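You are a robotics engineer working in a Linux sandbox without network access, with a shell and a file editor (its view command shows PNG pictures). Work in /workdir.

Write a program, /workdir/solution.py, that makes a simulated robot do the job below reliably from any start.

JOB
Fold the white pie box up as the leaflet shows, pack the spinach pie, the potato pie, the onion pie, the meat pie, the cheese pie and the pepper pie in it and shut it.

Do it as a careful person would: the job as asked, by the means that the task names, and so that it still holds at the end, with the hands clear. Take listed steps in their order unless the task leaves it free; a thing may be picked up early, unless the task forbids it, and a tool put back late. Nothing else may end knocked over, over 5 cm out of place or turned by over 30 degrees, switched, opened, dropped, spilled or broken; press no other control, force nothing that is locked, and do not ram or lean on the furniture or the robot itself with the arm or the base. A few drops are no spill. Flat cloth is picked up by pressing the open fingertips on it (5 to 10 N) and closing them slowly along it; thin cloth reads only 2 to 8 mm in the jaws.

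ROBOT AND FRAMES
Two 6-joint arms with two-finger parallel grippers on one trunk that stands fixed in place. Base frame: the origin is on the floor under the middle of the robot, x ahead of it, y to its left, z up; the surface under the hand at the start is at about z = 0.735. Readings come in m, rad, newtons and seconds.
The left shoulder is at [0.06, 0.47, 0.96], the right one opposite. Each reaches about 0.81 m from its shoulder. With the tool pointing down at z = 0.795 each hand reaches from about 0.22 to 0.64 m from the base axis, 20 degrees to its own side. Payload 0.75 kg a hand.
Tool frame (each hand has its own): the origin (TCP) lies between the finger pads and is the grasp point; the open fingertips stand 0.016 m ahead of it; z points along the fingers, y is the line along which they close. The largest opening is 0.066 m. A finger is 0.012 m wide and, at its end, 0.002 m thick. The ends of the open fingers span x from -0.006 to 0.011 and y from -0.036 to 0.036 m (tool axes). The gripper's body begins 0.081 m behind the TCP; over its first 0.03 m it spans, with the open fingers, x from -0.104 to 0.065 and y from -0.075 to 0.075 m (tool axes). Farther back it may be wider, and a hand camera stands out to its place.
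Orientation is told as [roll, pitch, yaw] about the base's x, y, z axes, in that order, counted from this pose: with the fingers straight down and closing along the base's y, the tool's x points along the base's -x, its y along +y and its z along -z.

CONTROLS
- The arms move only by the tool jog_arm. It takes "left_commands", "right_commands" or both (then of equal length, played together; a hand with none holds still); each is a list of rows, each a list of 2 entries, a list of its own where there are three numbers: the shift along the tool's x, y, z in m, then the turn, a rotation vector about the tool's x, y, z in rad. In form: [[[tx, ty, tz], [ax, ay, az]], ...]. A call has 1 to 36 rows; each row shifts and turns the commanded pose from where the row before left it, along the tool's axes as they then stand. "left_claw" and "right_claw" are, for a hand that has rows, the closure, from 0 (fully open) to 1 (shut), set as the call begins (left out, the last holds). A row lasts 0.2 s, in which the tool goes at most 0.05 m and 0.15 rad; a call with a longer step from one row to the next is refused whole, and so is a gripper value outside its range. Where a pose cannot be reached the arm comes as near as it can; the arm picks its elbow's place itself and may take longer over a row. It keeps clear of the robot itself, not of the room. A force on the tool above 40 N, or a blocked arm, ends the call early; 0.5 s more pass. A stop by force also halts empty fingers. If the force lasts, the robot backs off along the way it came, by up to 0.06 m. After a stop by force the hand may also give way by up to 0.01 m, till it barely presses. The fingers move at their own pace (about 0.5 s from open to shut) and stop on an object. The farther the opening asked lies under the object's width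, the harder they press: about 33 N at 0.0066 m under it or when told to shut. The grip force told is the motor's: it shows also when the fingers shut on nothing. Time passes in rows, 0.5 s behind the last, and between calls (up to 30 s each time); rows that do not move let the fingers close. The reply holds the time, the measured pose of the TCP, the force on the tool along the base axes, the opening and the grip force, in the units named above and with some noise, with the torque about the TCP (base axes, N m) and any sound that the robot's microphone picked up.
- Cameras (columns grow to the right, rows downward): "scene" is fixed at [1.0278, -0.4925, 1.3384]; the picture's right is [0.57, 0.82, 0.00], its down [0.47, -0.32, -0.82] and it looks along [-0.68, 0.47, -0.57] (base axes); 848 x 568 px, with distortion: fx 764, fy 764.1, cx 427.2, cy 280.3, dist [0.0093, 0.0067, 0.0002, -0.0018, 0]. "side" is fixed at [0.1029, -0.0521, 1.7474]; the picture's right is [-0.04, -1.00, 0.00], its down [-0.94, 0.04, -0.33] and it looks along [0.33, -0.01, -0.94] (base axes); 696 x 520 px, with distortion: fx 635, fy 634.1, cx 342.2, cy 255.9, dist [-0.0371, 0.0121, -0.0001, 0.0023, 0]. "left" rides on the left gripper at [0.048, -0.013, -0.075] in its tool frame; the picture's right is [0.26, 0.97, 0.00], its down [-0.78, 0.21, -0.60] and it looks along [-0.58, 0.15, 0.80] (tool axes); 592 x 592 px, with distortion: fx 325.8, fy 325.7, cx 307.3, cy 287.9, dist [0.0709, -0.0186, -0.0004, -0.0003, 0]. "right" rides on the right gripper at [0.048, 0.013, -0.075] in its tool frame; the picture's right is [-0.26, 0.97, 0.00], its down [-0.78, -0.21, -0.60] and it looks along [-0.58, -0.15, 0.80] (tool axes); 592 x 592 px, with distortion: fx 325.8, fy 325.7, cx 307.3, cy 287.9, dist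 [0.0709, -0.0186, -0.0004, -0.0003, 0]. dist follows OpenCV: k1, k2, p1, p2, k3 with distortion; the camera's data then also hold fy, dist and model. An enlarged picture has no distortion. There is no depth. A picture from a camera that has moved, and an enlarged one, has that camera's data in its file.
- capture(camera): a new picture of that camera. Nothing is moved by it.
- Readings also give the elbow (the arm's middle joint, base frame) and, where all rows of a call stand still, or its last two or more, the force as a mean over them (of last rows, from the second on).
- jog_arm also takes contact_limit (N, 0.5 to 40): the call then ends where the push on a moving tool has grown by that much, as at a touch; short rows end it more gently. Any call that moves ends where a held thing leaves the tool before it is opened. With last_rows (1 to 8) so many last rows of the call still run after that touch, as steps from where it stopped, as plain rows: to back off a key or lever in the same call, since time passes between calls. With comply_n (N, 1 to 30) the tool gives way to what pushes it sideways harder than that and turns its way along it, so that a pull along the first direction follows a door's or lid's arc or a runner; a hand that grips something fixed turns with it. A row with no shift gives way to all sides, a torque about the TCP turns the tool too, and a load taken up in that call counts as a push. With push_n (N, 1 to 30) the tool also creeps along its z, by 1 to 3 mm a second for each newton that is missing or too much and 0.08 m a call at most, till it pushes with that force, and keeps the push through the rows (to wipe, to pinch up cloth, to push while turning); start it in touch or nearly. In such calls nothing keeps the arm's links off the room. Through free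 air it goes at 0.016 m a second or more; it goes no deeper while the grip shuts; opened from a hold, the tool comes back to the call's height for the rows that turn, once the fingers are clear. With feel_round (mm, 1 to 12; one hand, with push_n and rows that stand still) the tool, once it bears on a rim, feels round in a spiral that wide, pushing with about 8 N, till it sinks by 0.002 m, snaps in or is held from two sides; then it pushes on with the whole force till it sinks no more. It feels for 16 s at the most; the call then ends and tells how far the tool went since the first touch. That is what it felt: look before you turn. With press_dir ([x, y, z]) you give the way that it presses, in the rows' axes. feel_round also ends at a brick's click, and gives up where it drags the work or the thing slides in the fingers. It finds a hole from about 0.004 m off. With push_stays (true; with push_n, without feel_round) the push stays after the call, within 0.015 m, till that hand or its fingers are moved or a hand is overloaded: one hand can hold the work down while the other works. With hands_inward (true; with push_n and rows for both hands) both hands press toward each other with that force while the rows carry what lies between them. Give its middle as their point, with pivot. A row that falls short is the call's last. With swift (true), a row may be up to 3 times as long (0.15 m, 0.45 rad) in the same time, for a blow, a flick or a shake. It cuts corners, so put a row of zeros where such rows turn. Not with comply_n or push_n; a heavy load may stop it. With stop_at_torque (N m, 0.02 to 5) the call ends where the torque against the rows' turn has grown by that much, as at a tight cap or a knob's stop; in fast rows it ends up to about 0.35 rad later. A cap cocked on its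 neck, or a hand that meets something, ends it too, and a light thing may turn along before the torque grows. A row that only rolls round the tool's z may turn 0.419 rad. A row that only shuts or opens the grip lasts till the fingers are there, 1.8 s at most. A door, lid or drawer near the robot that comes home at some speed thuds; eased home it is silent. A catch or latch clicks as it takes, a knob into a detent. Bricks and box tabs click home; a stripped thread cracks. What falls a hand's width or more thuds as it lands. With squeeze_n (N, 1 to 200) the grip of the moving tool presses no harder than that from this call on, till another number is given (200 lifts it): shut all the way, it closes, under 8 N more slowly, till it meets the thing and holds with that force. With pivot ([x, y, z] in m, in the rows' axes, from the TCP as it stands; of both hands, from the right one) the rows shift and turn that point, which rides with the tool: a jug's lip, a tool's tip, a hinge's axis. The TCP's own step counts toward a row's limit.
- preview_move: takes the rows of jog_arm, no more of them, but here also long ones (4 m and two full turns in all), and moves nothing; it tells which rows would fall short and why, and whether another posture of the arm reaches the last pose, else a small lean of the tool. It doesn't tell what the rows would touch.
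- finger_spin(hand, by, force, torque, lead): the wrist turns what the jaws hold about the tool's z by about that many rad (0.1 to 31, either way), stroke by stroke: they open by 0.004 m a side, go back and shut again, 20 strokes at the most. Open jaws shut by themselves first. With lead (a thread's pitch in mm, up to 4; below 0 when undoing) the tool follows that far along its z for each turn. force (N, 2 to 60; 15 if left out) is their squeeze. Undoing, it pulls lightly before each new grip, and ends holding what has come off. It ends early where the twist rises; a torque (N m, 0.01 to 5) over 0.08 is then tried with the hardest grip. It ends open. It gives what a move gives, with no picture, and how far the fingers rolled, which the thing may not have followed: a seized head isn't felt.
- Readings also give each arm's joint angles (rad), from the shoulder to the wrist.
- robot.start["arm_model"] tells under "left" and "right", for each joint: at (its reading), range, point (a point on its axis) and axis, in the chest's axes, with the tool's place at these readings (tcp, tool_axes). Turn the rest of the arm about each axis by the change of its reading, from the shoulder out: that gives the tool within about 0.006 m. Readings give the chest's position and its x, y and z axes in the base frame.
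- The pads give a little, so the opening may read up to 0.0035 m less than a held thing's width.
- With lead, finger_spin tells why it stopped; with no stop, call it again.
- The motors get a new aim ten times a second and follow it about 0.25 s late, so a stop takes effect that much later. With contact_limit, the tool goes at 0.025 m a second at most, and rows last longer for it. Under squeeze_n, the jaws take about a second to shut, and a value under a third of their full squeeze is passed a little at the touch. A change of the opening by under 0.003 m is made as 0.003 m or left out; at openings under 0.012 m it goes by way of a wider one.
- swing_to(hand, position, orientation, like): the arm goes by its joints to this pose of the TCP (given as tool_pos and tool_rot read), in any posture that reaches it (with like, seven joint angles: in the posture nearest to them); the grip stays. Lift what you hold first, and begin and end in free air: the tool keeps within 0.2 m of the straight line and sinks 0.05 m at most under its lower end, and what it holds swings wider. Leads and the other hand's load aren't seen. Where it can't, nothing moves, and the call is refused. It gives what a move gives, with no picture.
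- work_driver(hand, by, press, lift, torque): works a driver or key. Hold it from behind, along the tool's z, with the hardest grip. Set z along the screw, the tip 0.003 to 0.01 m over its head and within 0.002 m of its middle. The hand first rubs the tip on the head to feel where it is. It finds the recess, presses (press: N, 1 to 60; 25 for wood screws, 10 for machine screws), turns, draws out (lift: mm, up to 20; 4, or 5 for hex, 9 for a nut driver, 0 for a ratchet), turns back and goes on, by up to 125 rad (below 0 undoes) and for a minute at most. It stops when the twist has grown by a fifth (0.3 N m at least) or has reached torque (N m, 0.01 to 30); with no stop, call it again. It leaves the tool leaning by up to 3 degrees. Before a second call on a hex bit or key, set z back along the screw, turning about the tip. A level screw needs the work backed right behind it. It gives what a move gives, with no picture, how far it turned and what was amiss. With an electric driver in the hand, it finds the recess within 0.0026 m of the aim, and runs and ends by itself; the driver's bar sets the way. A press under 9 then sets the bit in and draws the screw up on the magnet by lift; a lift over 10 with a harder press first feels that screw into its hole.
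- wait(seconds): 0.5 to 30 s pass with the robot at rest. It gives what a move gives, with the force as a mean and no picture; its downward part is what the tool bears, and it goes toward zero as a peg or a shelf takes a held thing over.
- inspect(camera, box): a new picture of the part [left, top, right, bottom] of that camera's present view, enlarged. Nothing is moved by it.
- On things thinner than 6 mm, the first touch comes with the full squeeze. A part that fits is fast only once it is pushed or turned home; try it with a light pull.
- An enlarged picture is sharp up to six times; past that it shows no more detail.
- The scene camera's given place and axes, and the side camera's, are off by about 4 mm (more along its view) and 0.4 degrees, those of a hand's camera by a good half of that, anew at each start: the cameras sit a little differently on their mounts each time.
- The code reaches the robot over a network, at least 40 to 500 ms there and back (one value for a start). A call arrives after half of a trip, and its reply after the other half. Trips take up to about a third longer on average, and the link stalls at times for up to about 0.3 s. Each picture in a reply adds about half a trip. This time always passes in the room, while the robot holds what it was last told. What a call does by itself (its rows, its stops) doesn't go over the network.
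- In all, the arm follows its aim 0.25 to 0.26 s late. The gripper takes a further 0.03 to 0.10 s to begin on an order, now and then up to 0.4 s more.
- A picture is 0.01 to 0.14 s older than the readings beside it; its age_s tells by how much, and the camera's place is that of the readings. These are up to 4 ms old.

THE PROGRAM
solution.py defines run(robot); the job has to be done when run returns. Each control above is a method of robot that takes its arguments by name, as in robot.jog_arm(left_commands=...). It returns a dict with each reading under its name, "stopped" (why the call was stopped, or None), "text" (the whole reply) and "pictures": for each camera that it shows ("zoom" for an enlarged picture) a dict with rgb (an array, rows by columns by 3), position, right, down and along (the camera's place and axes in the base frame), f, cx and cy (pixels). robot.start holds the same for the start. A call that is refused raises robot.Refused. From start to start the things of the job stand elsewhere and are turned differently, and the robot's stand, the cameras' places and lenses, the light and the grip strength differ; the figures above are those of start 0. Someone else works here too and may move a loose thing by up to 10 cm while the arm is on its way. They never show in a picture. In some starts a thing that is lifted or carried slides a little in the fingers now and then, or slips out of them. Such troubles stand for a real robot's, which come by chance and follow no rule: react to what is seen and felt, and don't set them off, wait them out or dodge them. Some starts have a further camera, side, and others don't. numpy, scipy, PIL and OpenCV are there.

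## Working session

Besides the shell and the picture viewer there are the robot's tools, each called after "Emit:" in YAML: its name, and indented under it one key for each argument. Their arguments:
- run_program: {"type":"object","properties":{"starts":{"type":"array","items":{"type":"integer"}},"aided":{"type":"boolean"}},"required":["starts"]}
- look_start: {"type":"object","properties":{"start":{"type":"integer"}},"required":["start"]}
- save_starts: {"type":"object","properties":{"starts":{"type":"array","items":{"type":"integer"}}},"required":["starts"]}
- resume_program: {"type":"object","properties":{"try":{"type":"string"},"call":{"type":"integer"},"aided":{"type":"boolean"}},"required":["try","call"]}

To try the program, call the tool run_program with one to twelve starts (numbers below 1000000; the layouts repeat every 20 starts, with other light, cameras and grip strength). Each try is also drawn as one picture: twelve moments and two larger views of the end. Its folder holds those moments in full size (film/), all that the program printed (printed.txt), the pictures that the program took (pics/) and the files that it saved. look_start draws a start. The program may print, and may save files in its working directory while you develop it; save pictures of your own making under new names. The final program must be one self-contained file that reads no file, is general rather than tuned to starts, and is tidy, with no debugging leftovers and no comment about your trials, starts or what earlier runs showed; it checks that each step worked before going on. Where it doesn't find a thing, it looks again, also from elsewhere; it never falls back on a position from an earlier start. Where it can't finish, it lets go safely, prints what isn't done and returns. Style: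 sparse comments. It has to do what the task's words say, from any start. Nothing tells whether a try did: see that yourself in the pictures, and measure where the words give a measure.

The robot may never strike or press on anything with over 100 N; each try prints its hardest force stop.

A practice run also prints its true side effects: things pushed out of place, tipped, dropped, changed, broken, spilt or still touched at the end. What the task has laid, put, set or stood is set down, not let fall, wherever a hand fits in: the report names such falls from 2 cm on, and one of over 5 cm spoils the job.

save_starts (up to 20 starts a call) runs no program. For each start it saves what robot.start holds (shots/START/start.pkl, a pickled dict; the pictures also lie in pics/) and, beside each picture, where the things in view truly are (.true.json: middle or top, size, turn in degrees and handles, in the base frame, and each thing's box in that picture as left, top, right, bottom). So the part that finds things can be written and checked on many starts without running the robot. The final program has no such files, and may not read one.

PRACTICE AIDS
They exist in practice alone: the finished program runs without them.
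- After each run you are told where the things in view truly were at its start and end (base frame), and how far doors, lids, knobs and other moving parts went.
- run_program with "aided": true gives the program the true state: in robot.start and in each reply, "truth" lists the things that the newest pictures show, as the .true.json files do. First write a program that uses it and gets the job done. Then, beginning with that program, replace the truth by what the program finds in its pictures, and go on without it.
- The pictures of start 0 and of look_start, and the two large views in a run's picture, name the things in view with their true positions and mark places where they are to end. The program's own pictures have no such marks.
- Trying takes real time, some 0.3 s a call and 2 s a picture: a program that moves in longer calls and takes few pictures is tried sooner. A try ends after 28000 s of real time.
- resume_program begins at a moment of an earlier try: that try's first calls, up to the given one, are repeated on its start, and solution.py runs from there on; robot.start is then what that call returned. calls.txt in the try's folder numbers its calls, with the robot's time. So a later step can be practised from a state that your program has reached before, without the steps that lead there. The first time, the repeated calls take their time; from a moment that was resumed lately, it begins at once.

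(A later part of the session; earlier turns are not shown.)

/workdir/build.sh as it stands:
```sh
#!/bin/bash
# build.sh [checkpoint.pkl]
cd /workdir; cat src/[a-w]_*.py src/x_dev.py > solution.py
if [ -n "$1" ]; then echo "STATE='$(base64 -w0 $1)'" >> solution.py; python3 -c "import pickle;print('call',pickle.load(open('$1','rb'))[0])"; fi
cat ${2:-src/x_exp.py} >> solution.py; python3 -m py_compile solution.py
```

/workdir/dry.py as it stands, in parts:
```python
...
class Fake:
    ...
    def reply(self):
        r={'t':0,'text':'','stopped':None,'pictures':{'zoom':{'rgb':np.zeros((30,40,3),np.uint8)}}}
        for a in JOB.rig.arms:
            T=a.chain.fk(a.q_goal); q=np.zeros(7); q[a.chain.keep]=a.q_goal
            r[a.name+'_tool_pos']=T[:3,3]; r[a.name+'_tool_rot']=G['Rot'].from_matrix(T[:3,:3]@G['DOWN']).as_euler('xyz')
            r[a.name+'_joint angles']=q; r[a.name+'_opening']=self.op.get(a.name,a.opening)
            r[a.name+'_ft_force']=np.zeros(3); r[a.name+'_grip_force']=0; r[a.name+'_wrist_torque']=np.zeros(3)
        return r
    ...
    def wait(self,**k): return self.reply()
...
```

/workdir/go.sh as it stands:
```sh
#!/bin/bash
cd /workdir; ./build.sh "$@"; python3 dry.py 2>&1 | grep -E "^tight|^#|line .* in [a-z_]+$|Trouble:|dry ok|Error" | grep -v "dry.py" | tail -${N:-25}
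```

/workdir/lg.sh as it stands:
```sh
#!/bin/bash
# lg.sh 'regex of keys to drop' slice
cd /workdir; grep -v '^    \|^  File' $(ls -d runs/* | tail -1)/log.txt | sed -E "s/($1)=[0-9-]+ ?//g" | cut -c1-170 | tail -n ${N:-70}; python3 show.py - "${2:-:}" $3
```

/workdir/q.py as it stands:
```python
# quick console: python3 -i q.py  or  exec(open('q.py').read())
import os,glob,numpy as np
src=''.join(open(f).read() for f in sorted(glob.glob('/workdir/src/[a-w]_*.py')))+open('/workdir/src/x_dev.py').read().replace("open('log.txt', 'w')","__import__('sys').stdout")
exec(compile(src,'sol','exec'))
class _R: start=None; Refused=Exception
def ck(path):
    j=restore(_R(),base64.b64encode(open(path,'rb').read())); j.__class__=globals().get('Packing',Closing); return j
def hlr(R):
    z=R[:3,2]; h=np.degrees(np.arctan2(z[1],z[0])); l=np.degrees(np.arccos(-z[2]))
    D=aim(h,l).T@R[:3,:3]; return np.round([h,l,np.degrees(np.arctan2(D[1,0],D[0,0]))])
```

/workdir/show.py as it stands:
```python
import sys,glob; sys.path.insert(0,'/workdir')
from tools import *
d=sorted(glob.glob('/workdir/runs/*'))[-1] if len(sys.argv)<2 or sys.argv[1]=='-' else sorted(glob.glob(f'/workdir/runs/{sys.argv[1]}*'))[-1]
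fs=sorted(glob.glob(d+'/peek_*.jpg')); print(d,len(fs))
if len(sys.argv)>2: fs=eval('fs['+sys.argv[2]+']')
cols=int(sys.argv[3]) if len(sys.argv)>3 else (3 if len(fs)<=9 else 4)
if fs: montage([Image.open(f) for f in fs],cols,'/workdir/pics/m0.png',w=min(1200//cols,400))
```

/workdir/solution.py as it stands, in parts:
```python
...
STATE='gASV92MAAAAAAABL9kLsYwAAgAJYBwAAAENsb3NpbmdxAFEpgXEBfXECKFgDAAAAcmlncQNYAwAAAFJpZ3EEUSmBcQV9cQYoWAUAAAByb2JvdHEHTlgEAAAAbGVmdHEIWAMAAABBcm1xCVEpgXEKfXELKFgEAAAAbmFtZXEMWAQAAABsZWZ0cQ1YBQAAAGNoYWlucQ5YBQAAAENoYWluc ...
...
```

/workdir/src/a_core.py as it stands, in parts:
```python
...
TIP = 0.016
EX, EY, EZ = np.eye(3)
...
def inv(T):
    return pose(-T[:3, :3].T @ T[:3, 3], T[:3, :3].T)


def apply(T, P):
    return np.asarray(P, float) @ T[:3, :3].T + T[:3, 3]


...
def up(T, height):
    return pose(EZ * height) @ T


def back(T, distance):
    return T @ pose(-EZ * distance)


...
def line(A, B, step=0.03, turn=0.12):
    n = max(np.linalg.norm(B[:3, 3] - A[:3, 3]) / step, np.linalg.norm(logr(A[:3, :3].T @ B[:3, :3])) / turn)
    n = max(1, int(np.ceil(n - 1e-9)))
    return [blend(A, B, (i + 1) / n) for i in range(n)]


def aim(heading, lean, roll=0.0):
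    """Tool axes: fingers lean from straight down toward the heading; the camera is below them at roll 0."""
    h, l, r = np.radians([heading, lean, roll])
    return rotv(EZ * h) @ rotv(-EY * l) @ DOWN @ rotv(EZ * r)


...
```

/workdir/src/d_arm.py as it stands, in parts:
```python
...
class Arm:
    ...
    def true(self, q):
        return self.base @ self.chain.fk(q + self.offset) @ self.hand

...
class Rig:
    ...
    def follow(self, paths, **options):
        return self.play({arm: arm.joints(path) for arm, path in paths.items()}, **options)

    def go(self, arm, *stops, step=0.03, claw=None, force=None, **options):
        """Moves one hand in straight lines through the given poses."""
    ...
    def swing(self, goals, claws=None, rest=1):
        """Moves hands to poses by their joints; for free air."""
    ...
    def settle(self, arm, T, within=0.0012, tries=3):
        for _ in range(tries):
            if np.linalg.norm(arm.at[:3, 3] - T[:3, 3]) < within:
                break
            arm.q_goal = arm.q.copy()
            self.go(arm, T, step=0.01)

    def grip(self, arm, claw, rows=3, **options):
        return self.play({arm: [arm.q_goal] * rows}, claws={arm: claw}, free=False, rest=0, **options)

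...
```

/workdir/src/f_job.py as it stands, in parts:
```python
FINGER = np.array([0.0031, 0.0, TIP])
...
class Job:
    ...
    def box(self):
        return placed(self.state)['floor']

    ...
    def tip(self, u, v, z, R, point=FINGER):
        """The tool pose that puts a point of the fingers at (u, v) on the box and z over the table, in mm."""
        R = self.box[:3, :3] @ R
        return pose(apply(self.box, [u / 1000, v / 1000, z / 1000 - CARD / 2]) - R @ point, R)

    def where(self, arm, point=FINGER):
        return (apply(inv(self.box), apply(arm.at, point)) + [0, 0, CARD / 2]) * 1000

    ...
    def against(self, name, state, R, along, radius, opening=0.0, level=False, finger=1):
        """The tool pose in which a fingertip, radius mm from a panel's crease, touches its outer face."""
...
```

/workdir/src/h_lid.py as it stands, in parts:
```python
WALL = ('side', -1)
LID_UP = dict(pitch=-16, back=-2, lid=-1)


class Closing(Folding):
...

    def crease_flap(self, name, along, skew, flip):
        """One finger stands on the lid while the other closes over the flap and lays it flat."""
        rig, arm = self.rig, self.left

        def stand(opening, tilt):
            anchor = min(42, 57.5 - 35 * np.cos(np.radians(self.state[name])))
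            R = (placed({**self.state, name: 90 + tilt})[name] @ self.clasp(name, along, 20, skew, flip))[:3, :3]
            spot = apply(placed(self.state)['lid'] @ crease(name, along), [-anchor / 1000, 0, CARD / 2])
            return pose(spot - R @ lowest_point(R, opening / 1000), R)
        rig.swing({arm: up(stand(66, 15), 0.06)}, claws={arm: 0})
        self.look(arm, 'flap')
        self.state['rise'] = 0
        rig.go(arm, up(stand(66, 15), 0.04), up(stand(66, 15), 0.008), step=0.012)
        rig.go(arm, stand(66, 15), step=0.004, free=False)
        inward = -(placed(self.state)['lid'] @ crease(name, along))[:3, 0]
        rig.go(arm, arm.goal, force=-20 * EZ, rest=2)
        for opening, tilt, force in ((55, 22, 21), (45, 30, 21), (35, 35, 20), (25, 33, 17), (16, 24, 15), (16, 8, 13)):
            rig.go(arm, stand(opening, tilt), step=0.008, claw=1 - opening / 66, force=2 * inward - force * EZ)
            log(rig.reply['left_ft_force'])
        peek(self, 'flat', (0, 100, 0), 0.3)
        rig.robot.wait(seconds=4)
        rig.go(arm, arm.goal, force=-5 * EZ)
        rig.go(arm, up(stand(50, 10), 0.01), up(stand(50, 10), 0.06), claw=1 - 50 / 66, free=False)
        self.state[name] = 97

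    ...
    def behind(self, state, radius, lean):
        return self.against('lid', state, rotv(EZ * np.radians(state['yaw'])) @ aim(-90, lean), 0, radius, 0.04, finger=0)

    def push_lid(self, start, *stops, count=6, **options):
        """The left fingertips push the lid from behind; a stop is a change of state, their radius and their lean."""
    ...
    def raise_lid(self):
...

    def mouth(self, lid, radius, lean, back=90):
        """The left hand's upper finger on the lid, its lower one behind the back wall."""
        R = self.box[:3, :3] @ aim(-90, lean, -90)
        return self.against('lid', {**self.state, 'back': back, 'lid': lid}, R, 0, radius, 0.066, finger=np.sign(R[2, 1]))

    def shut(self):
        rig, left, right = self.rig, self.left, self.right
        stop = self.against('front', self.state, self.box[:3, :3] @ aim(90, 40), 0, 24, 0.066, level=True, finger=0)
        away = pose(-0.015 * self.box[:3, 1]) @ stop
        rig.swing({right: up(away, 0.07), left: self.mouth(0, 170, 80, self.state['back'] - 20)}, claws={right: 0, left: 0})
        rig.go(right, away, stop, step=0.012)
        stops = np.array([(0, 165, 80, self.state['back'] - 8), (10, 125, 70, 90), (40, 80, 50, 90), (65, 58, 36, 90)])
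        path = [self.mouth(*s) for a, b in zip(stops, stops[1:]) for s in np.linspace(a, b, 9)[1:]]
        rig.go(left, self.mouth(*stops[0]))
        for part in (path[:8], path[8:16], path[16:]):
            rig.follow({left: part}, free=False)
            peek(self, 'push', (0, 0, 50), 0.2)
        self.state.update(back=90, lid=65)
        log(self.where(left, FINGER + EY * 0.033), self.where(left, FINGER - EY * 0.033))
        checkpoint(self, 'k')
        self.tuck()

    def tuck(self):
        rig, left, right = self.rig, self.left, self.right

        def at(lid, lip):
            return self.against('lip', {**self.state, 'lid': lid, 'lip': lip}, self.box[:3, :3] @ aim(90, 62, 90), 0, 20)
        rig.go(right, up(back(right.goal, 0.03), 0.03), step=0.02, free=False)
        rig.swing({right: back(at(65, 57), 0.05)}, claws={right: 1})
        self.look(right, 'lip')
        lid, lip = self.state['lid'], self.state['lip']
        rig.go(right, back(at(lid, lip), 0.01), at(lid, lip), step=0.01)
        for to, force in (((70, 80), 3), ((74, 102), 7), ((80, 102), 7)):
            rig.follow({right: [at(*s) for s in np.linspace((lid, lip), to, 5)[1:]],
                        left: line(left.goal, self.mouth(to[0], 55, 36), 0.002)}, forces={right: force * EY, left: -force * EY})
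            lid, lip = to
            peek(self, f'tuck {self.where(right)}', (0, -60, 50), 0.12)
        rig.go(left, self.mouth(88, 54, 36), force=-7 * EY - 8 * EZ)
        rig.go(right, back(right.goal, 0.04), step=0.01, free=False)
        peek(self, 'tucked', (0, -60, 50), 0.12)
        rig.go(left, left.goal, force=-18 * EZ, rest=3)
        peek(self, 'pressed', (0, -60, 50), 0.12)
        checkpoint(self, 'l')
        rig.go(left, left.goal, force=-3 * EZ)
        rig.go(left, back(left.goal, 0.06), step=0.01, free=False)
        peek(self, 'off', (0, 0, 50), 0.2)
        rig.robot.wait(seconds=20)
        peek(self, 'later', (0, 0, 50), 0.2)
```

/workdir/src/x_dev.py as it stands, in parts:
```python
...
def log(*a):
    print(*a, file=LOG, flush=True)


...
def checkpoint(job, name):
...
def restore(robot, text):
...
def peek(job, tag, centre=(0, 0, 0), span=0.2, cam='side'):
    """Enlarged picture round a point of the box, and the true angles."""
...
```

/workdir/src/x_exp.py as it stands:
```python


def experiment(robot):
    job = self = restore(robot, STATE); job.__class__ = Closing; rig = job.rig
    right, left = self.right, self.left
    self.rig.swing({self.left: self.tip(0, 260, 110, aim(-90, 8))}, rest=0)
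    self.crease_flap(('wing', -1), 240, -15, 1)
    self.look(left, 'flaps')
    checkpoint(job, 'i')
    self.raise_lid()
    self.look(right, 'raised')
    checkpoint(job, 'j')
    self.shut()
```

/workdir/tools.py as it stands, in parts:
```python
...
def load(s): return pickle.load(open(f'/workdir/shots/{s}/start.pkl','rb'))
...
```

```bash
cd /workdir && ./lg.sh 'ear.|front|inner|top|heel.|side.' :
```

```text
look 249 flap x=388.0 y=-9.0 yaw=0.8 lip=57 wing+=101 wing-=63 0
[-9.8, 1.0, 22.7]
[-14.4, 3.7, 26.8]
[-14.5, 3.6, 27.7]
[-4.4, 1.3, 31.1]
[-4.7, 1.3, 29.1]
[-3.3, 5.4, 30.0]
@ 259 flat lip=57 wing+=101 wing-=172 x=388.0 y=-8.0 yaw=1.1 z 1 tilt 0
look 263 flaps x=389.0 y=-12.0 yaw=-1.1 lip=57 wing+=101 wing-=102 0
CHECKPOINT i 263
take ('wing', -1) 0.0017
@ 273 lifted lid=10 wing-=97 x=390.0 y=-13.0 yaw=-2.1 z 0 tilt 0
@ 278 off wing-=96 x=390.0 y=-13.0 yaw=-2.1 z 0 tilt 0
look 280 lifted x=390.0 y=-13.0 yaw=-2.1 lip=57 back=23 wing+=101 wing-=96 0
@ 284 up back=90 lid=9 wing+=101 x=390.0 y=-13.0 yaw=-2.1 z 0 tilt 0
@ 289 off lip=57 x=389.0 y=-14.0 yaw=-2.1 z 0 tilt 0
look 290 raised x=389.0 y=-14.0 yaw=-2.1 lip=57 back=52 wing+=101 wing-=96 0
CHECKPOINT j 290
@ 295 push lid=8 wing+=101 wing-=96 x=389.0 y=-12.0 yaw=-1.9 z 1 tilt 1
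@ 297 push back=91 lid=36 x=393.0 y=-10.0 yaw=-2.0 z 11 tilt 6
@ 299 push back=91 lid=56 x=392.0 y=-13.0 yaw=-1.9 z 0 tilt 0
[ 9.4 98.  39.7] [ 8.7 45.1 79.2]
CHECKPOINT k 299
look 302 lip x=392.0 y=-13.0 yaw=-1.9 lip=57 back=91 lid=57 wing+=101 wing-=96 0
@ 305 tuck [  0.3 -85.4  89.5] back=90 lid=70 lip=86 x=393.0 y=-13.0 yaw=-1.9 z 0 tilt 0
@ 307 tuck [  0.8 -83.8  73.3] back=86 lid=85 lip=65 x=394.0 y=-14.0 yaw=-1.9 z 1 tilt 0
@ 309 tuck [  1.  -84.9  56.5] back=87 lid=90 lip=33 x=394.0 y=-14.0 yaw=-1.9 z 0 tilt 0
@ 312 tucked back=88 lid=89 lip=38 x=391.0 y=-15.0 yaw=-1.9 z 0 tilt 0
@ 314 pressed back=87 lid=90 lip=29 x=391.0 y=-15.0 yaw=-1.9 z 0 tilt 0
CHECKPOINT l 314
@ 317 off back=61 lid=60 x=393.0 y=-15.0 yaw=-1.9 z 0 tilt 0
@ 319 later back=60 lid=60 x=393.0 y=-15.0 yaw=-1.9 z 0 tilt 0
/workdir/runs/076_start13 15
```

View /workdir/pics/m0.png

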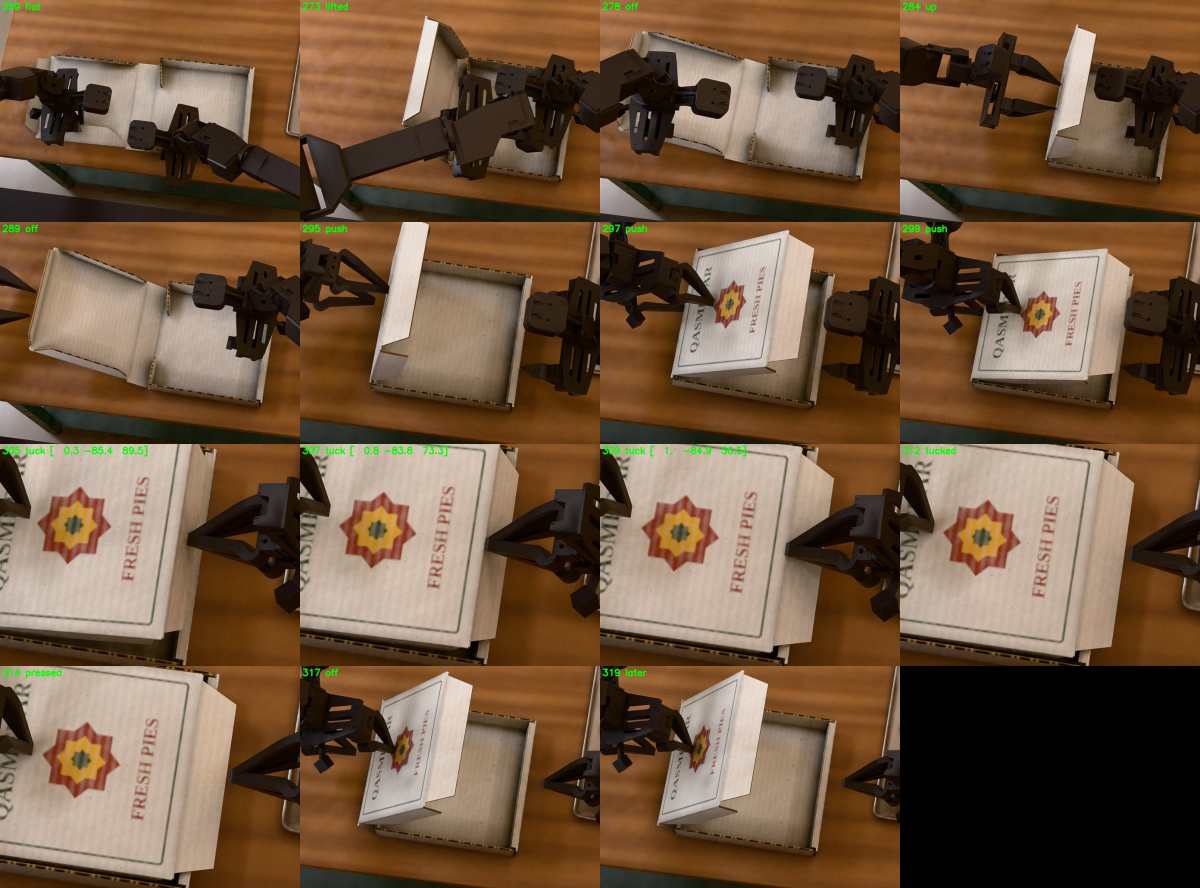

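```bash
cd /workdir; cat > tr.py <<'E'
# tr.py run ck lo hi arm : fingertip track in the box frame
import sys
exec(open('/workdir/q.py').read())
run,ckf,lo,hi=sys.argv[1:5]; j=ck(glob.glob(f'/workdir/runs/{run}_*/ck_{ckf}.pkl')[0] if '/' not in ckf else ckf); B=inv(j.box)
for n,name,qc,q,J,f in pickle.load(open(glob.glob(f'/workdir/runs/{run}_*/trace.pkl')[0],'rb')):
    a=getattr(j,name)
    if name[0] in sys.argv[5] and int(lo)<=n<=int(hi):
        P=FINGER+EY*float(sys.argv[6] if len(sys.argv)>6 else 0)/1000
        print(n,name[0],apply(B@a.true(q),P)*1000+[0,0,1.5],'cmd',apply(B@a.true(qc),P)*1000+[0,0,1.5],f[:3])
E
python3 tr.py 076 k 296 313 l -33; python3 tr.py 076 k 303 313 r
```

```text
296 l [  8.8  53.  110.5] cmd [  3.2  80.2 164.6] [-6.8  9.8  4.1]
298 l [ 8.7 45.1 79.2] cmd [  4.7  51.  104.2] [-7.4  5.9  3.5]
300 l [ 8.8 45.  78.8] cmd [ 6.1 48.9 69.6] [-6.   4.7  4.7]
301 l [ 8.9 45.  78.5] cmd [ 6.1 48.9 69.6] [-4.4  4.2  4.2]
303 l [ 8.9 44.9 78.3] cmd [ 6.1 48.9 69.6] [-3.5  3.3  4.1]
304 l [ 9.2 45.1 73.1] cmd [ 6.1 48.9 69.6] [-4.   5.2  5.6]
306 l [10.9 45.8 72.4] cmd [ 7.9 47.4 66.4] [-6.2 17.8 11.6]
308 l [11.9 44.9 66.9] cmd [ 4.3 40.2 65.5] [-6.3 17.2 10.5]
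310 l [ 7.7 46.8 48.9] cmd [ 4.3 38.8 60. ] [1.6 5.7 7.3]
311 l [ 3.8 42.3 49. ] cmd [-4.1 46.3 36.7] [4.1 1.3 7.8]
313 l [ 3.9 43.2 48. ] cmd [-4.1 46.3 36.7] [ 4.8 -7.  15.8]
303 r [  2.6 -77.2 135.5] cmd [   2.  -129.1  148.1] [-6.8 -6.   4.4]
304 r [  3.6 -84.3  89.5] cmd [  4.6 -73.3 132.4] [-5.3 -4.6  6.4]
306 r [  4.1 -82.7  73.3] cmd [  3.1 -81.2  86.1] [ -7.7 -18.2   7.8]
308 r [  4.4 -83.7  56.5] cmd [ -1.8 -71.4  73.2] [-10.2 -17.8  11. ]
310 r [  4.4 -80.9  57.5] cmd [  0.4 -75.2  54.2] [ -7.1 -10.1   7.4]
311 r [   2.1 -118.9   71.4] cmd [  0.4 -75.2  54.2] [ 6.7  4.5 -8.6]
313 r [   1.9 -119.    71.6] cmd [   6.1 -117.5   82.7] [ 6.4  4.2 -7.8]
```

```bash
cd /workdir && python3 - <<'E'
s=open('src/h_lid.py').read()
a=s.index("    def tuck(self):")
s=s[:a]+'''    def tuck(self):
        rig, left, right = self.rig, self.left, self.right

        def at(lid, lip, radius):
            return self.against('lip', {**self.state, 'lid': lid, 'lip': lip}, self.box[:3, :3] @ aim(90, 62, 90), 0, radius)
        rig.go(right, up(back(right.goal, 0.03), 0.03), step=0.02, free=False)
        rig.swing({right: back(at(60, 57, 29), 0.05)}, claws={right: 1})
        self.look(right, 'lip')
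        lid, lip = self.state['lid'], self.state['lip']
        rig.go(right, back(at(lid, lip, 29), 0.015), back(at(lid, lip, 29), 0.004), step=0.01)
        path = [at(*s) for s in np.linspace((lid, lip, 29), (lid + 3, 115, 29), 5)[1:]]
        rig.follow({right: path, left: [left.goal]}, forces={right: 7 * EY, left: -9 * EY})
        peek(self, f'in {self.where(right)}', (0, -60, 50), 0.12)
        path = [at(*s) for s in np.linspace((lid + 3, 115, 29), (79.5, 112, 25), 9)[1:]]
        rig.follow({right: path, left: line(left.goal, self.mouth(82, 54, 36), 0.0025)}, forces={right: 7 * EY, left: -9 * EY - 5 * EZ})
        peek(self, f'down {self.where(right)}', (0, -60, 50), 0.12)
        rig.go(left, self.mouth(90, 54, 36), force=-9 * EY - 14 * EZ)
        peek(self, f'more {self.where(right)}', (0, -60, 50), 0.12)
        rig.follow({right: line(right.goal, back(right.goal, 0.04), 0.01), left: [left.goal]}, forces={left: -18 * EZ})
        peek(self, 'tucked', (0, -60, 50), 0.12)
        checkpoint(self, 'l')
        rig.go(left, left.goal, force=-3 * EZ)
        rig.go(left, back(left.goal, 0.06), step=0.01, free=False)
        peek(self, 'off', (0, 0, 50), 0.2)
        rig.robot.wait(seconds=20)
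        peek(self, 'later', (0, 0, 50), 0.2)
'''
open('src/h_lid.py','w').write(s)
open('src/x_exp.py','w').write('''

def experiment(robot):
    job = self = restore(robot, STATE); job.__class__ = Closing; rig = job.rig
    self.tuck()
''')
E
./go.sh runs/076_start13/ck_k.pkl | grep -v "rtray': 1[0-9]"
```

```text
call 299
tight tuck:1095 experiment:1316 {'rtray': 2}
tight tuck:1097 experiment:1316 {'rtray': 2}
tight tuck:1099 experiment:1316 {'rtray': 7}
dry ok 9 calls 63 rows
```

Emit:
resume_program:
  try: "076_start13"
  call: 299
  aided: true

```text
start 13: the program ran to its end; ended at 589 s after 17 calls; force stops 0; side effects: pie box lid is still touched; picture: runs/077_start13/film.png
truly, at the start (base frame, m): white pie box middle [0.437, 0.024, 0.736], turned -1.0 degrees; spinach pie middle [0.407, -0.229, 0.75], turned -99.0 degrees; white pie box inside top [0.437, 0.026, 0.738], turned -1.0 degrees; potato pie middle [0.487, -0.234, 0.75], turned -90.0 degrees; onion pie middle [0.567, -0.239, 0.75], turned -81.0 degrees; meat pie middle [0.406, -0.31, 0.75], turned -99.0 degrees; cheese pie middle [0.486, -0.314, 0.75], turned -90.0 degrees; pepper pie middle [0.566, -0.319, 0.75], turned -81.0 degrees; pierced wind cover middle [0.432, -0.455, 0.77], turned -90.0 degrees; baking tray middle [0.488, -0.274, 0.739], turned -93.0 degrees; bowl grommet middle [0.337, -0.45, 0.755], turned -90.0 degrees; brass shaft sleeve middle [0.332, -0.53, 0.775], turned -90.0 degrees; clay pipe bowl middle [0.412, -0.555, 0.772], turned -90.0 degrees; white pie box inner wall middle [0.433, -0.143, 0.736], turned to 0.0 degrees (shut 90.0, open 0.0); white pie box left side middle [0.323, 0.027, 0.736], turned to 0.0 degrees (shut 90.0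, open 0.0); white pie box wall top middle [0.433, -0.119, 0.736], turned to 0.0 degrees (shut 90.0, open 0.0)
truly, at the end (base frame, m): white pie box middle [0.392, -0.015, 0.736], turned -1.0 degrees; spinach pie middle [0.407, -0.229, 0.75], turned -99.0 degrees; white pie box inside top [0.392, -0.013, 0.738], turned -1.0 degrees; potato pie middle [0.487, -0.234, 0.75], turned -90.0 degrees; onion pie middle [0.567, -0.239, 0.75], turned -81.0 degrees; meat pie middle [0.406, -0.31, 0.75], turned -99.0 degrees; cheese pie middle [0.486, -0.314, 0.75], turned -90.0 degrees; pepper pie middle [0.566, -0.319, 0.75], turned -81.0 degrees; white pie box wall top middle [0.39, -0.108, 0.78], turned to 79.3 degrees (shut 90.0, open 0.0); white pie box lid middle [0.393, 0.057, 0.854], turned to 58.2 degrees (shut 90.0, open 0.0); white pie box front wall middle [0.39, -0.111, 0.758], turned to 89.4 degrees (shut 90.0, open 0.0); white pie box inner wall middle [0.39, -0.104, 0.76], turned to 99.6 degrees (shut 90.0, open 0.0); white pie box back wall middle [0.394, 0.092, 0.756], turned to 61.7 degrees (shut 90.0, open 0.0); white pie box left front ear middle [0.326, -0.107, 0.758], turned to 89.5 degrees (shut 90.0, open 0.0); white pie box right back ear middle [0.461, 0.078, 0.758], turned to 88.7 degrees (shut 90.0, open 0.0); white pie box right lid wing middle [0.477, 0.04, 0.848], turned to 100.4 degrees (shut 90.0, open 0.0)
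truly, parts that move: white pie box inner wall turns from 90 (shut) to 0 (open) degrees: 0 at the start, 0 to 99.6 on the way, 99.6 at the end; white pie box left side turns from 90 (shut) to 0 (open) degrees: 0 at the start, 0 to 88.5 on the way, 88.5 at the end; white pie box wall top turns from 90 (shut) to 0 (open) degrees: 0 at the start, 0 to 79.3 on the way, 79.3 at the end; white pie box left back ear turns from 90 (shut) to 0 (open) degrees: 91.1 at the start, 89.3 to 98.3 on the way, 89.3 at the end; white pie box right lid wing turns from 90 (shut) to 0 (open) degrees: 101.4 at the start, 100.4 to 101.4 on the way, 100.4 at the end; white pie box back wall turns from 90 (shut) to 0 (open) degrees: 0.1 at the start, -0.2 to 90.9 on the way, 61.7 at the end; white pie box lid turns from 90 (shut) to 0 (open) degrees: -0 at the start, -1.1 to 92.6 on the way, 58.2 at the end; white pie box lid flap turns from 90 (shut) to 0 (open) degrees: 57.1 at the start, -24.8 to 125.9 on the way, -14.9 at the end
```

```bash
cd /workdir && ./lg.sh 'ear.|front|inner|top|heel.|side.' : 3
```

```text
look 302 lip x=392.0 y=-13.0 yaw=-1.9 lip=57 back=91 lid=57 wing+=101 wing-=96 0
@ 305 in [ -3.8 -63.6 106.3] back=91 lid=57 lip=126 x=389.0 y=-17.0 yaw=-1.9 z 0 tilt 0
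@ 307 down [ -4.6 -75.9  52.2] back=90 lid=72 lip=108 x=389.0 y=-20.0 yaw=-1.9 z 0 tilt 0
@ 309 more [ -4.2 -76.7  50. ] back=90 lid=72 lip=108 x=389.0 y=-20.0 yaw=-1.9 z 0 tilt 0
@ 311 tucked back=87 lid=93 lip=-25 x=389.0 y=-11.0 yaw=-0.8 z 0 tilt 0
CHECKPOINT l 311
@ 314 off back=63 lid=59 wing+=100 x=392.0 y=-15.0 yaw=-1.1 z 0 tilt 0
@ 316 later back=62 lid=58 wing+=100 x=392.0 y=-15.0 yaw=-1.1 z 0 tilt 0
/workdir/runs/077_start13 6
```

View /workdir/pics/m0.png

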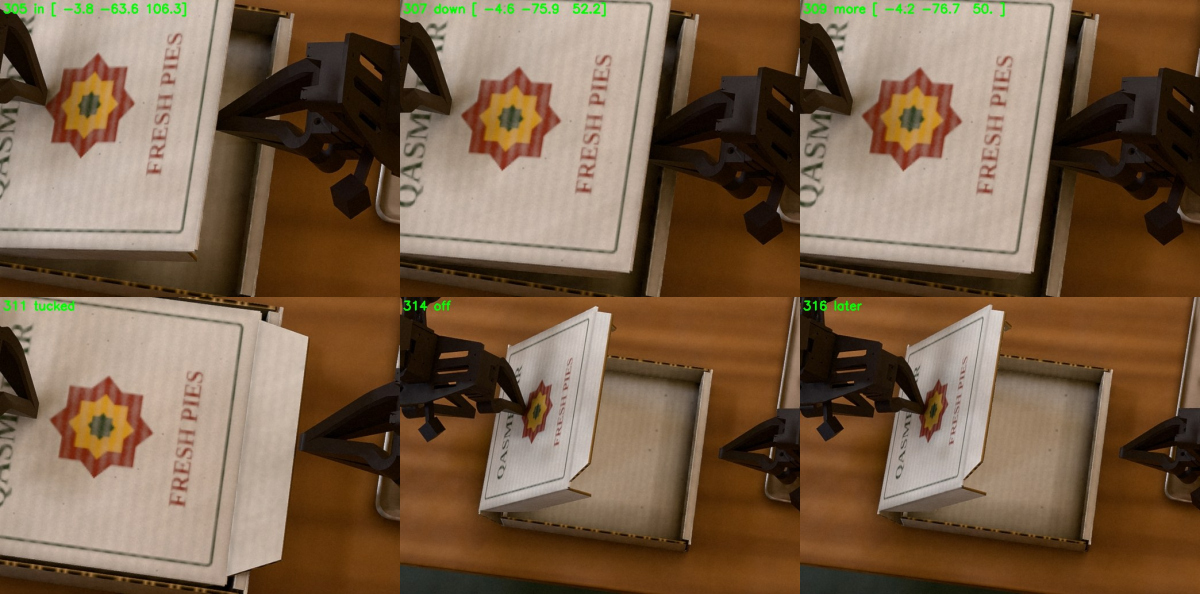

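```bash
cd /workdir; python3 - <<'E'
s=open('src/h_lid.py').read()
s=s.replace("def crease_flap(self, name, along, skew, flip):","def crease_flap(self, name, along, skew, flip, strokes=FLAT):")
s=s.replace("for opening, tilt, force in ((55, 22, 21), (45, 30, 21), (35, 35, 20), (25, 33, 17), (16, 24, 15), (16, 8, 13)):","for opening, tilt, force in strokes:")
s=s.replace("            log(rig.reply['left_ft_force'])\n","")
s=s.replace("LID_UP = dict(pitch=-16, back=-2, lid=-1)","""LID_UP = dict(pitch=-16, back=-2, lid=-1)
FLAT = ((55, 22, 21), (45, 30, 21), (35, 35, 20), (25, 33, 17), (16, 24, 15), (16, 8, 13))
PARTLY = FLAT[:3] + ((29, 35, 18),)""")
a=s.index("    def mouth(")
s=s[:a]+'''    def shut(self):
        rig, left, right = self.rig, self.left, self.right
        horn = self.tip(0, -83.5, 52.5, aim(90, 40), np.array([-0.0016, 0, TIP]))
        rig.swing({right: up(horn, 0.05), left: self.behind({**self.state, 'back': self.state['back'] - 20}, 165, 80)}, claws={right: 0, left: 0.4})
        rig.go(right, up(horn, 0.01), step=0.012)
        rig.settle(right, up(horn, 0.006))
        rig.go(right, up(horn, -0.002), step=0.004, free=False)
        rig.go(right, right.goal, force=-10 * EZ)
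        log(self.where(right, np.array([-0.0016, 0, TIP])))
        self.state['back'] -= 8
        rig.go(left, self.behind(self.state, 165, 80))
        self.push_lid((165, 80), (dict(back=90, lid=10), 135, 70), (dict(lid=45), 105, 50), (dict(lid=66), 105, 38))
        peek(self, 'up', (0, 0, 50), 0.2)
        start = (105, 38)
        for lid, radius, lean in ((76, 105, 33), (82, 105, 30), (87, 105, 28)):
            self.push_lid(start, (dict(lid=lid), radius, lean), count=3, forces={left: -4 * EZ})
            start = (radius, lean)
            peek(self, f'lid {lid}', (0, -60, 50), 0.12)
        checkpoint(self, 'k')
        rig.go(right, up(back(right.goal, 0.04), 0.005), step=0.01, free=False)
        peek(self, 'horn off', (0, -60, 50), 0.12)
        self.push_lid(start, (dict(lid=91), 105, 28), count=3, forces={left: -14 * EZ})
        peek(self, 'pressed', (0, -60, 50), 0.12)
        checkpoint(self, 'l')
        rig.go(left, left.goal, force=-3 * EZ)
        rig.go(left, up(left.goal, 0.03), step=0.01, free=False)
        peek(self, 'off', (0, 0, 50), 0.2)
        rig.robot.wait(seconds=20)
        peek(self, 'later', (0, 0, 50), 0.2)
'''
open('src/h_lid.py','w').write(s)
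open('src/x_exp.py','w').write('''

def experiment(robot):
    job = self = restore(robot, STATE); job.__class__ = Closing; rig = job.rig
    self.rig.swing({self.left: self.tip(0, 260, 110, aim(-90, 8))}, rest=0)
    self.crease_flap('lip', 0, 0, 1, PARTLY)
    self.look(self.left, 'flaps')
    checkpoint(job, 'i')
    self.raise_lid()
    self.look(self.right, 'raised')
    checkpoint(job, 'j')
    self.shut()
''')
E
./go.sh runs/076_start13/ck_i.pkl | grep -v "rtray': 1[0-9]"
```

```text
call 263
tight crease_flap:1009 experiment:1299 {'lFINGERTABLE': 0}
tight raise_lid:1037 experiment:1302 {'jump': np.float64(0.33)}
tight push_lid:1030 raise_lid:1054 {'lbox': -23}
dry ok 44 calls 284 rows
```

Emit:
resume_program:
  try: "076_start13"
  call: 263
  aided: true

```text
start 13: the program ran to its end; ended at 608 s after 67 calls; force stops 0; side effects: pie box lid is still touched; picture: runs/078_start13/film.png
truly, at the start (base frame, m): white pie box middle [0.437, 0.024, 0.736], turned -1.0 degrees; spinach pie middle [0.407, -0.229, 0.75], turned -99.0 degrees; white pie box inside top [0.437, 0.026, 0.738], turned -1.0 degrees; potato pie middle [0.487, -0.234, 0.75], turned -90.0 degrees; onion pie middle [0.567, -0.239, 0.75], turned -81.0 degrees; meat pie middle [0.406, -0.31, 0.75], turned -99.0 degrees; cheese pie middle [0.486, -0.314, 0.75], turned -90.0 degrees; pepper pie middle [0.566, -0.319, 0.75], turned -81.0 degrees; pierced wind cover middle [0.432, -0.455, 0.77], turned -90.0 degrees; baking tray middle [0.488, -0.274, 0.739], turned -93.0 degrees; bowl grommet middle [0.337, -0.45, 0.755], turned -90.0 degrees; brass shaft sleeve middle [0.332, -0.53, 0.775], turned -90.0 degrees; clay pipe bowl middle [0.412, -0.555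, 0.772], turned -90.0 degrees; white pie box inner wall middle [0.433, -0.143, 0.736], turned to 0.0 degrees (shut 90.0, open 0.0); white pie box left side middle [0.323, 0.027, 0.736], turned to 0.0 degrees (shut 90.0, open 0.0); white pie box wall top middle [0.433, -0.119, 0.736], turned to 0.0 degrees (shut 90.0, open 0.0)
truly, at the end (base frame, m): white pie box middle [0.377, -0.117, 0.76], turned 2.0 degrees; spinach pie middle [0.407, -0.255, 0.75], turned -95.0 degrees; white pie box inside top [0.377, -0.116, 0.762], turned 2.0 degrees; potato pie middle [0.486, -0.255, 0.75], turned -86.0 degrees; onion pie middle [0.566, -0.253, 0.75], turned -76.0 degrees; meat pie middle [0.411, -0.335, 0.75], turned -95.0 degrees; cheese pie middle [0.491, -0.334, 0.75], turned -86.0 degrees; pepper pie middle [0.571, -0.332, 0.75], turned -76.0 degrees; white pie box back wall middle [0.374, -0.026, 0.805], turned to 82.9 degrees (shut 90.0, open 0.0); white pie box right back ear middle [0.442, -0.033, 0.803], turned to 99.1 degrees (shut 90.0, open 0.0); white pie box lid middle [0.375, -0.05, 0.916], turned to 5.9 degrees (shut 90.0, open 0.0); white pie box left back ear middle [0.306, -0.035, 0.804], turned to 91.4 degrees (shut 90.0, open 0.0); white pie box wall top middle [0.381, -0.219, 0.78], turned to 79.3 degrees (shut 90.0, open 0.0); white pie box right side middle [0.469, -0.119, 0.781], turned to 88.5 degrees (shut 90.0, open 0.0); white pie box inner wall middle [0.381, -0.21, 0.761], turned to 99.6 degrees (shut 90.0, open 0.0); white pie box right lid wing middle [0.459, -0.063, 0.915], turned to 101.2 degrees (shut 90.0, open 0.0)
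truly, parts that move: white pie box inner wall turns from 90 (shut) to 0 (open) degrees: 0 at the start, 0 to 99.6 on the way, 99.6 at the end; white pie box left side turns from 90 (shut) to 0 (open) degrees: 0 at the start, 0 to 88.5 on the way, 88.5 at the end; white pie box wall top turns from 90 (shut) to 0 (open) degrees: 0 at the start, 0 to 79.3 on the way, 79.3 at the end; white pie box left back ear turns from 90 (shut) to 0 (open) degrees: 91.1 at the start, 91 to 111.7 on the way, 91.4 at the end; white pie box right lid wing turns from 90 (shut) to 0 (open) degrees: 101.4 at the start, 101.2 to 101.4 on the way, 101.2 at the end; white pie box back wall turns from 90 (shut) to 0 (open) degrees: 0.1 at the start, -0.2 to 91.5 on the way, 82.9 at the end; white pie box lid turns from 90 (shut) to 0 (open) degrees: -0 at the start, -1 to 14.2 on the way, 5.9 at the end; white pie box lid flap turns from 90 (shut) to 0 (open) degrees: 57.1 at the start, 57.1 to 120.7 on the way, 70.1 at the end
```

```bash
cd /workdir && ./lg.sh 'ear.|front|inner|top|heel.|side.' -9: 3
```

```text
look 266 flap x=389.0 y=-12.0 yaw=-1.1 lip=57 wing+=101 wing-=102 0
@ 274 flat lip=120 wing+=101 wing-=102 x=389.0 y=-12.0 yaw=-0.8 z 0 tilt 0
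look 278 flaps x=388.0 y=-13.0 yaw=-1.1 lip=70 wing+=101 wing-=102 0
CHECKPOINT i 278
take ('wing', -1) 0.0017
@ 288 lifted lid=8 lip=70 wing-=98 x=390.0 y=-13.0 yaw=-2.1 z 0 tilt 0
@ 293 off lip=70 wing-=95 x=390.0 y=-13.0 yaw=-1.9 z 0 tilt 0
look 295 lifted x=390.0 y=-13.0 yaw=-1.9 lip=70 back=26 wing+=101 wing-=95 0
@ 299 up back=91 lid=9 wing+=101 x=390.0 y=-13.0 yaw=-1.9 z 0 tilt 0
@ 304 off lip=70 x=387.0 y=-15.0 yaw=-2.1 z 0 tilt 0
look 305 raised x=387.0 y=-15.0 yaw=-2.1 lip=70 back=52 wing+=101 wing-=95 0
CHECKPOINT j 305
[  0.5 -82.4  52.2]
@ 315 up back=91 x=385.0 y=-91.0 yaw=-2.0 z 27 tilt 16
@ 317 lid 76 back=91 lid=3 x=378.0 y=-102.0 yaw=0.0 z 12 tilt 7
@ 319 lid 82 back=91 lid=9 x=377.0 y=-107.0 yaw=0.8 z 7 tilt 4
@ 321 lid 87 back=91 lid=13 x=377.0 y=-111.0 yaw=1.1 z 3 tilt 2
CHECKPOINT k 321
@ 323 horn off back=91 lid=13 wing+=101 x=377.0 y=-112.0 yaw=1.4 z 3 tilt 2
@ 325 pressed back=92 lid=14 wing+=101 x=377.0 y=-113.0 yaw=1.9 z 0 tilt 0
CHECKPOINT l 325
@ 328 off back=85 lid=6 wing+=101 x=377.0 y=-116.0 yaw=2.0 z 20 tilt 12
@ 330 later back=83 lid=6 wing+=101 x=377.0 y=-117.0 yaw=2.0 z 24 tilt 14
/workdir/runs/078_start13 13
```

View /workdir/pics/m0.png

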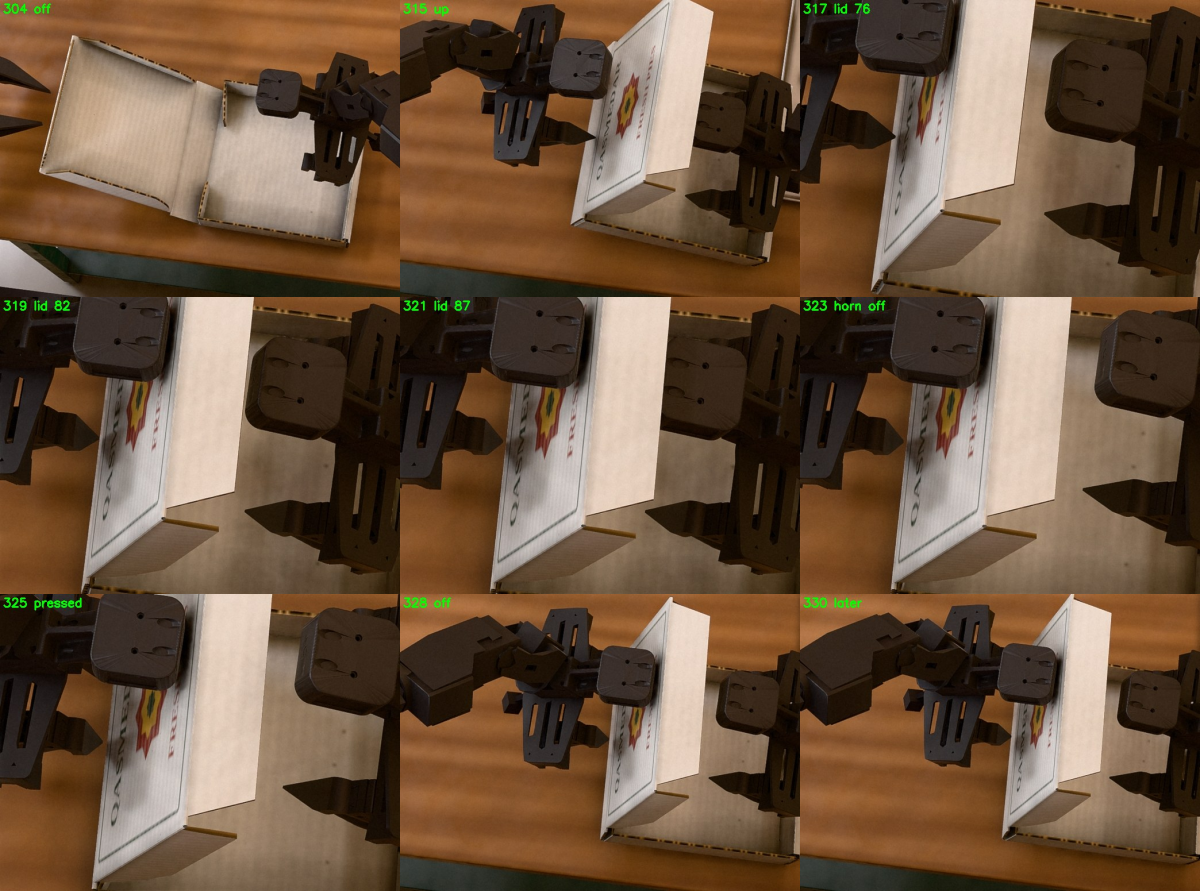

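```bash
cd /workdir; python3 - <<'E'
s=open('src/h_lid.py').read()
a=s.index("        horn = self.tip("); b=s.index("        self.state['back'] -= 8\n        rig.go(left, self.behind(self.state, 165")
s=s[:a]+'''        horn = self.tip(0, -92, 37, aim(90, 45, 90))
        rig.swing({right: back(horn, 0.06), left: self.behind({**self.state, 'back': self.state['back'] - 20}, 165, 80)}, claws={right: 1 - 36 / 66, left: 0.4})
        rig.go(right, back(horn, 0.025), horn, step=0.012)
        rig.settle(right, horn)
        rig.grip(right, 1, squeeze_n=6, rows=7)
        log(self.where(right), right.opening)
        peek(self, 'horn', (0, -60, 50), 0.12)
'''+s[b:]
s=s.replace("""        rig.go(right, up(back(right.goal, 0.04), 0.005), step=0.01, free=False)
""","""        rig.grip(right, 1 - (right.opening + 0.004) / 0.066, squeeze_n=200)
        rig.go(right, up(back(right.goal, 0.04), 0.005), step=0.01, free=False)
""")
open('src/h_lid.py','w').write(s)
open('src/x_exp.py','w').write('''

def experiment(robot):
    job = self = restore(robot, STATE); job.__class__ = Closing; rig = job.rig
    self.shut()
''')
E
./go.sh runs/078_start13/ck_j.pkl | grep -v "rtray': 1[0-9]"
```

```text
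call 305
tight shut:1064 experiment:1299 {'rtray': 4}
dry ok 13 calls 87 rows
```

Emit:
resume_program:
  try: "078_start13"
  call: 305
  aided: true

```text
start 13: the program ran to its end; ended at 580 s after 12 calls; force stops 1, the hardest at 40 N; side effects: pie box front is still touched; pie box roll is still touched; pie box inner is still touched; pie box lid is still touched; pie box flap is still touched; picture: runs/079_start13/film.png
truly, at the start (base frame, m): white pie box middle [0.437, 0.024, 0.736], turned -1.0 degrees; spinach pie middle [0.407, -0.229, 0.75], turned -99.0 degrees; white pie box inside top [0.437, 0.026, 0.738], turned -1.0 degrees; potato pie middle [0.487, -0.234, 0.75], turned -90.0 degrees; onion pie middle [0.567, -0.239, 0.75], turned -81.0 degrees; meat pie middle [0.406, -0.31, 0.75], turned -99.0 degrees; cheese pie middle [0.486, -0.314, 0.75], turned -90.0 degrees; pepper pie middle [0.566, -0.319, 0.75], turned -81.0 degrees; pierced wind cover middle [0.432, -0.455, 0.77], turned -90.0 degrees; baking tray middle [0.488, -0.274, 0.739], turned -93.0 degrees; bowl grommet middle [0.337, -0.45, 0.755], turned -90.0 degrees; brass shaft sleeve middle [0.332, -0.53, 0.775], turned -90.0 degrees; clay pipe bowl middle [0.412, -0.555, 0.772], turned -90.0 degrees; white pie box inner wall middle [0.433, -0.143, 0.736], turned to 0.0 degrees (shut 90.0, open 0.0); white pie box left side middle [0.323, 0.027, 0.736], turned to 0.0 degrees (shut 90.0, open 0.0); white pie box wall top middle [0.433, -0.119, 0.736], turned to 0.0 degrees (shut 90.0, open 0.0)
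truly, at the end (base frame, m): white pie box middle [0.395, -0.017, 0.736], turned -3.0 degrees; spinach pie middle [0.407, -0.229, 0.75], turned -99.0 degrees; white pie box inside top [0.396, -0.016, 0.738], turned -3.0 degrees; potato pie middle [0.487, -0.234, 0.75], turned -90.0 degrees; onion pie middle [0.567, -0.239, 0.75], turned -81.0 degrees; meat pie middle [0.406, -0.31, 0.75], turned -99.0 degrees; cheese pie middle [0.486, -0.314, 0.75], turned -90.0 degrees; pepper pie middle [0.566, -0.319, 0.75], turned -81.0 degrees; white pie box wall top middle [0.391, -0.111, 0.78], turned to 80.4 degrees (shut 90.0, open 0.0); white pie box lid middle [0.396, -0.008, 0.81], turned to 68.9 degrees (shut 90.0, open 0.0); white pie box front wall middle [0.391, -0.114, 0.758], turned to 89.4 degrees (shut 90.0, open 0.0); white pie box inner wall middle [0.391, -0.107, 0.76], turned to 98.5 degrees (shut 90.0, open 0.0); white pie box lid flap middle [0.391, -0.104, 0.827], turned to 72.4 degrees (shut 90.0, open 0.0); white pie box right front ear middle [0.456, -0.114, 0.759], turned to 89.5 degrees (shut 90.0, open 0.0); white pie box left front ear middle [0.326, -0.107, 0.759], turned to 89.6 degrees (shut 90.0, open 0.0); white pie box right lid wing middle [0.479, -0.02, 0.796], turned to 101.2 degrees (shut 90.0, open 0.0)
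truly, parts that move: white pie box inner wall turns from 90 (shut) to 0 (open) degrees: 0 at the start, 0 to 99.6 on the way, 98.5 at the end; white pie box left side turns from 90 (shut) to 0 (open) degrees: 0 at the start, 0 to 88.5 on the way, 88.5 at the end; white pie box wall top turns from 90 (shut) to 0 (open) degrees: 0 at the start, 0 to 80.4 on the way, 80.4 at the end; white pie box left back ear turns from 90 (shut) to 0 (open) degrees: 91.1 at the start, 91 to 91.1 on the way, 91 at the end; white pie box left lid wing turns from 90 (shut) to 0 (open) degrees: 101.9 at the start, 95.4 to 101.9 on the way, 95.4 at the end; white pie box lid turns from 90 (shut) to 0 (open) degrees: -0 at the start, -1 to 69.3 on the way, 68.9 at the end; white pie box back wall turns from 90 (shut) to 0 (open) degrees: 0 at the start, -0.1 to 90.6 on the way, 90.6 at the end; white pie box lid flap turns from 90 (shut) to 0 (open) degrees: 57.1 at the start, 57.1 to 120.7 on the way, 72.4 at the end
EXC
```

```bash
cd /workdir && ./lg.sh 'ear.|front|inner|top|heel.|side.' -9: 3
```

```text
[  0.5 -91.   37. ] 0.0171
@ 309 horn lip=70 wing-=95 x=388.0 y=-13.0 yaw=-1.9 z 1 tilt 0
@ 312 up lip=70 lid=61 wing+=101 x=389.0 y=-12.0 yaw=-1.9 z 0 tilt 0
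@ 314 lid 76 lip=71 lid=69 wing+=101 x=390.0 y=-13.0 yaw=-2.1 z 0 tilt 0
@ 316 lid 82 lip=72 lid=69 wing+=101 x=393.0 y=-16.0 yaw=-2.1 z 0 tilt 0
stopped: stopped in row 4 (left hand): the force on the tool passed its limit at 40 N (the readings are from after the stop); the
Traceback (most recent call last):
<run_path>.Blocked: a hand ran into something

/workdir/runs/079_start13 4
```

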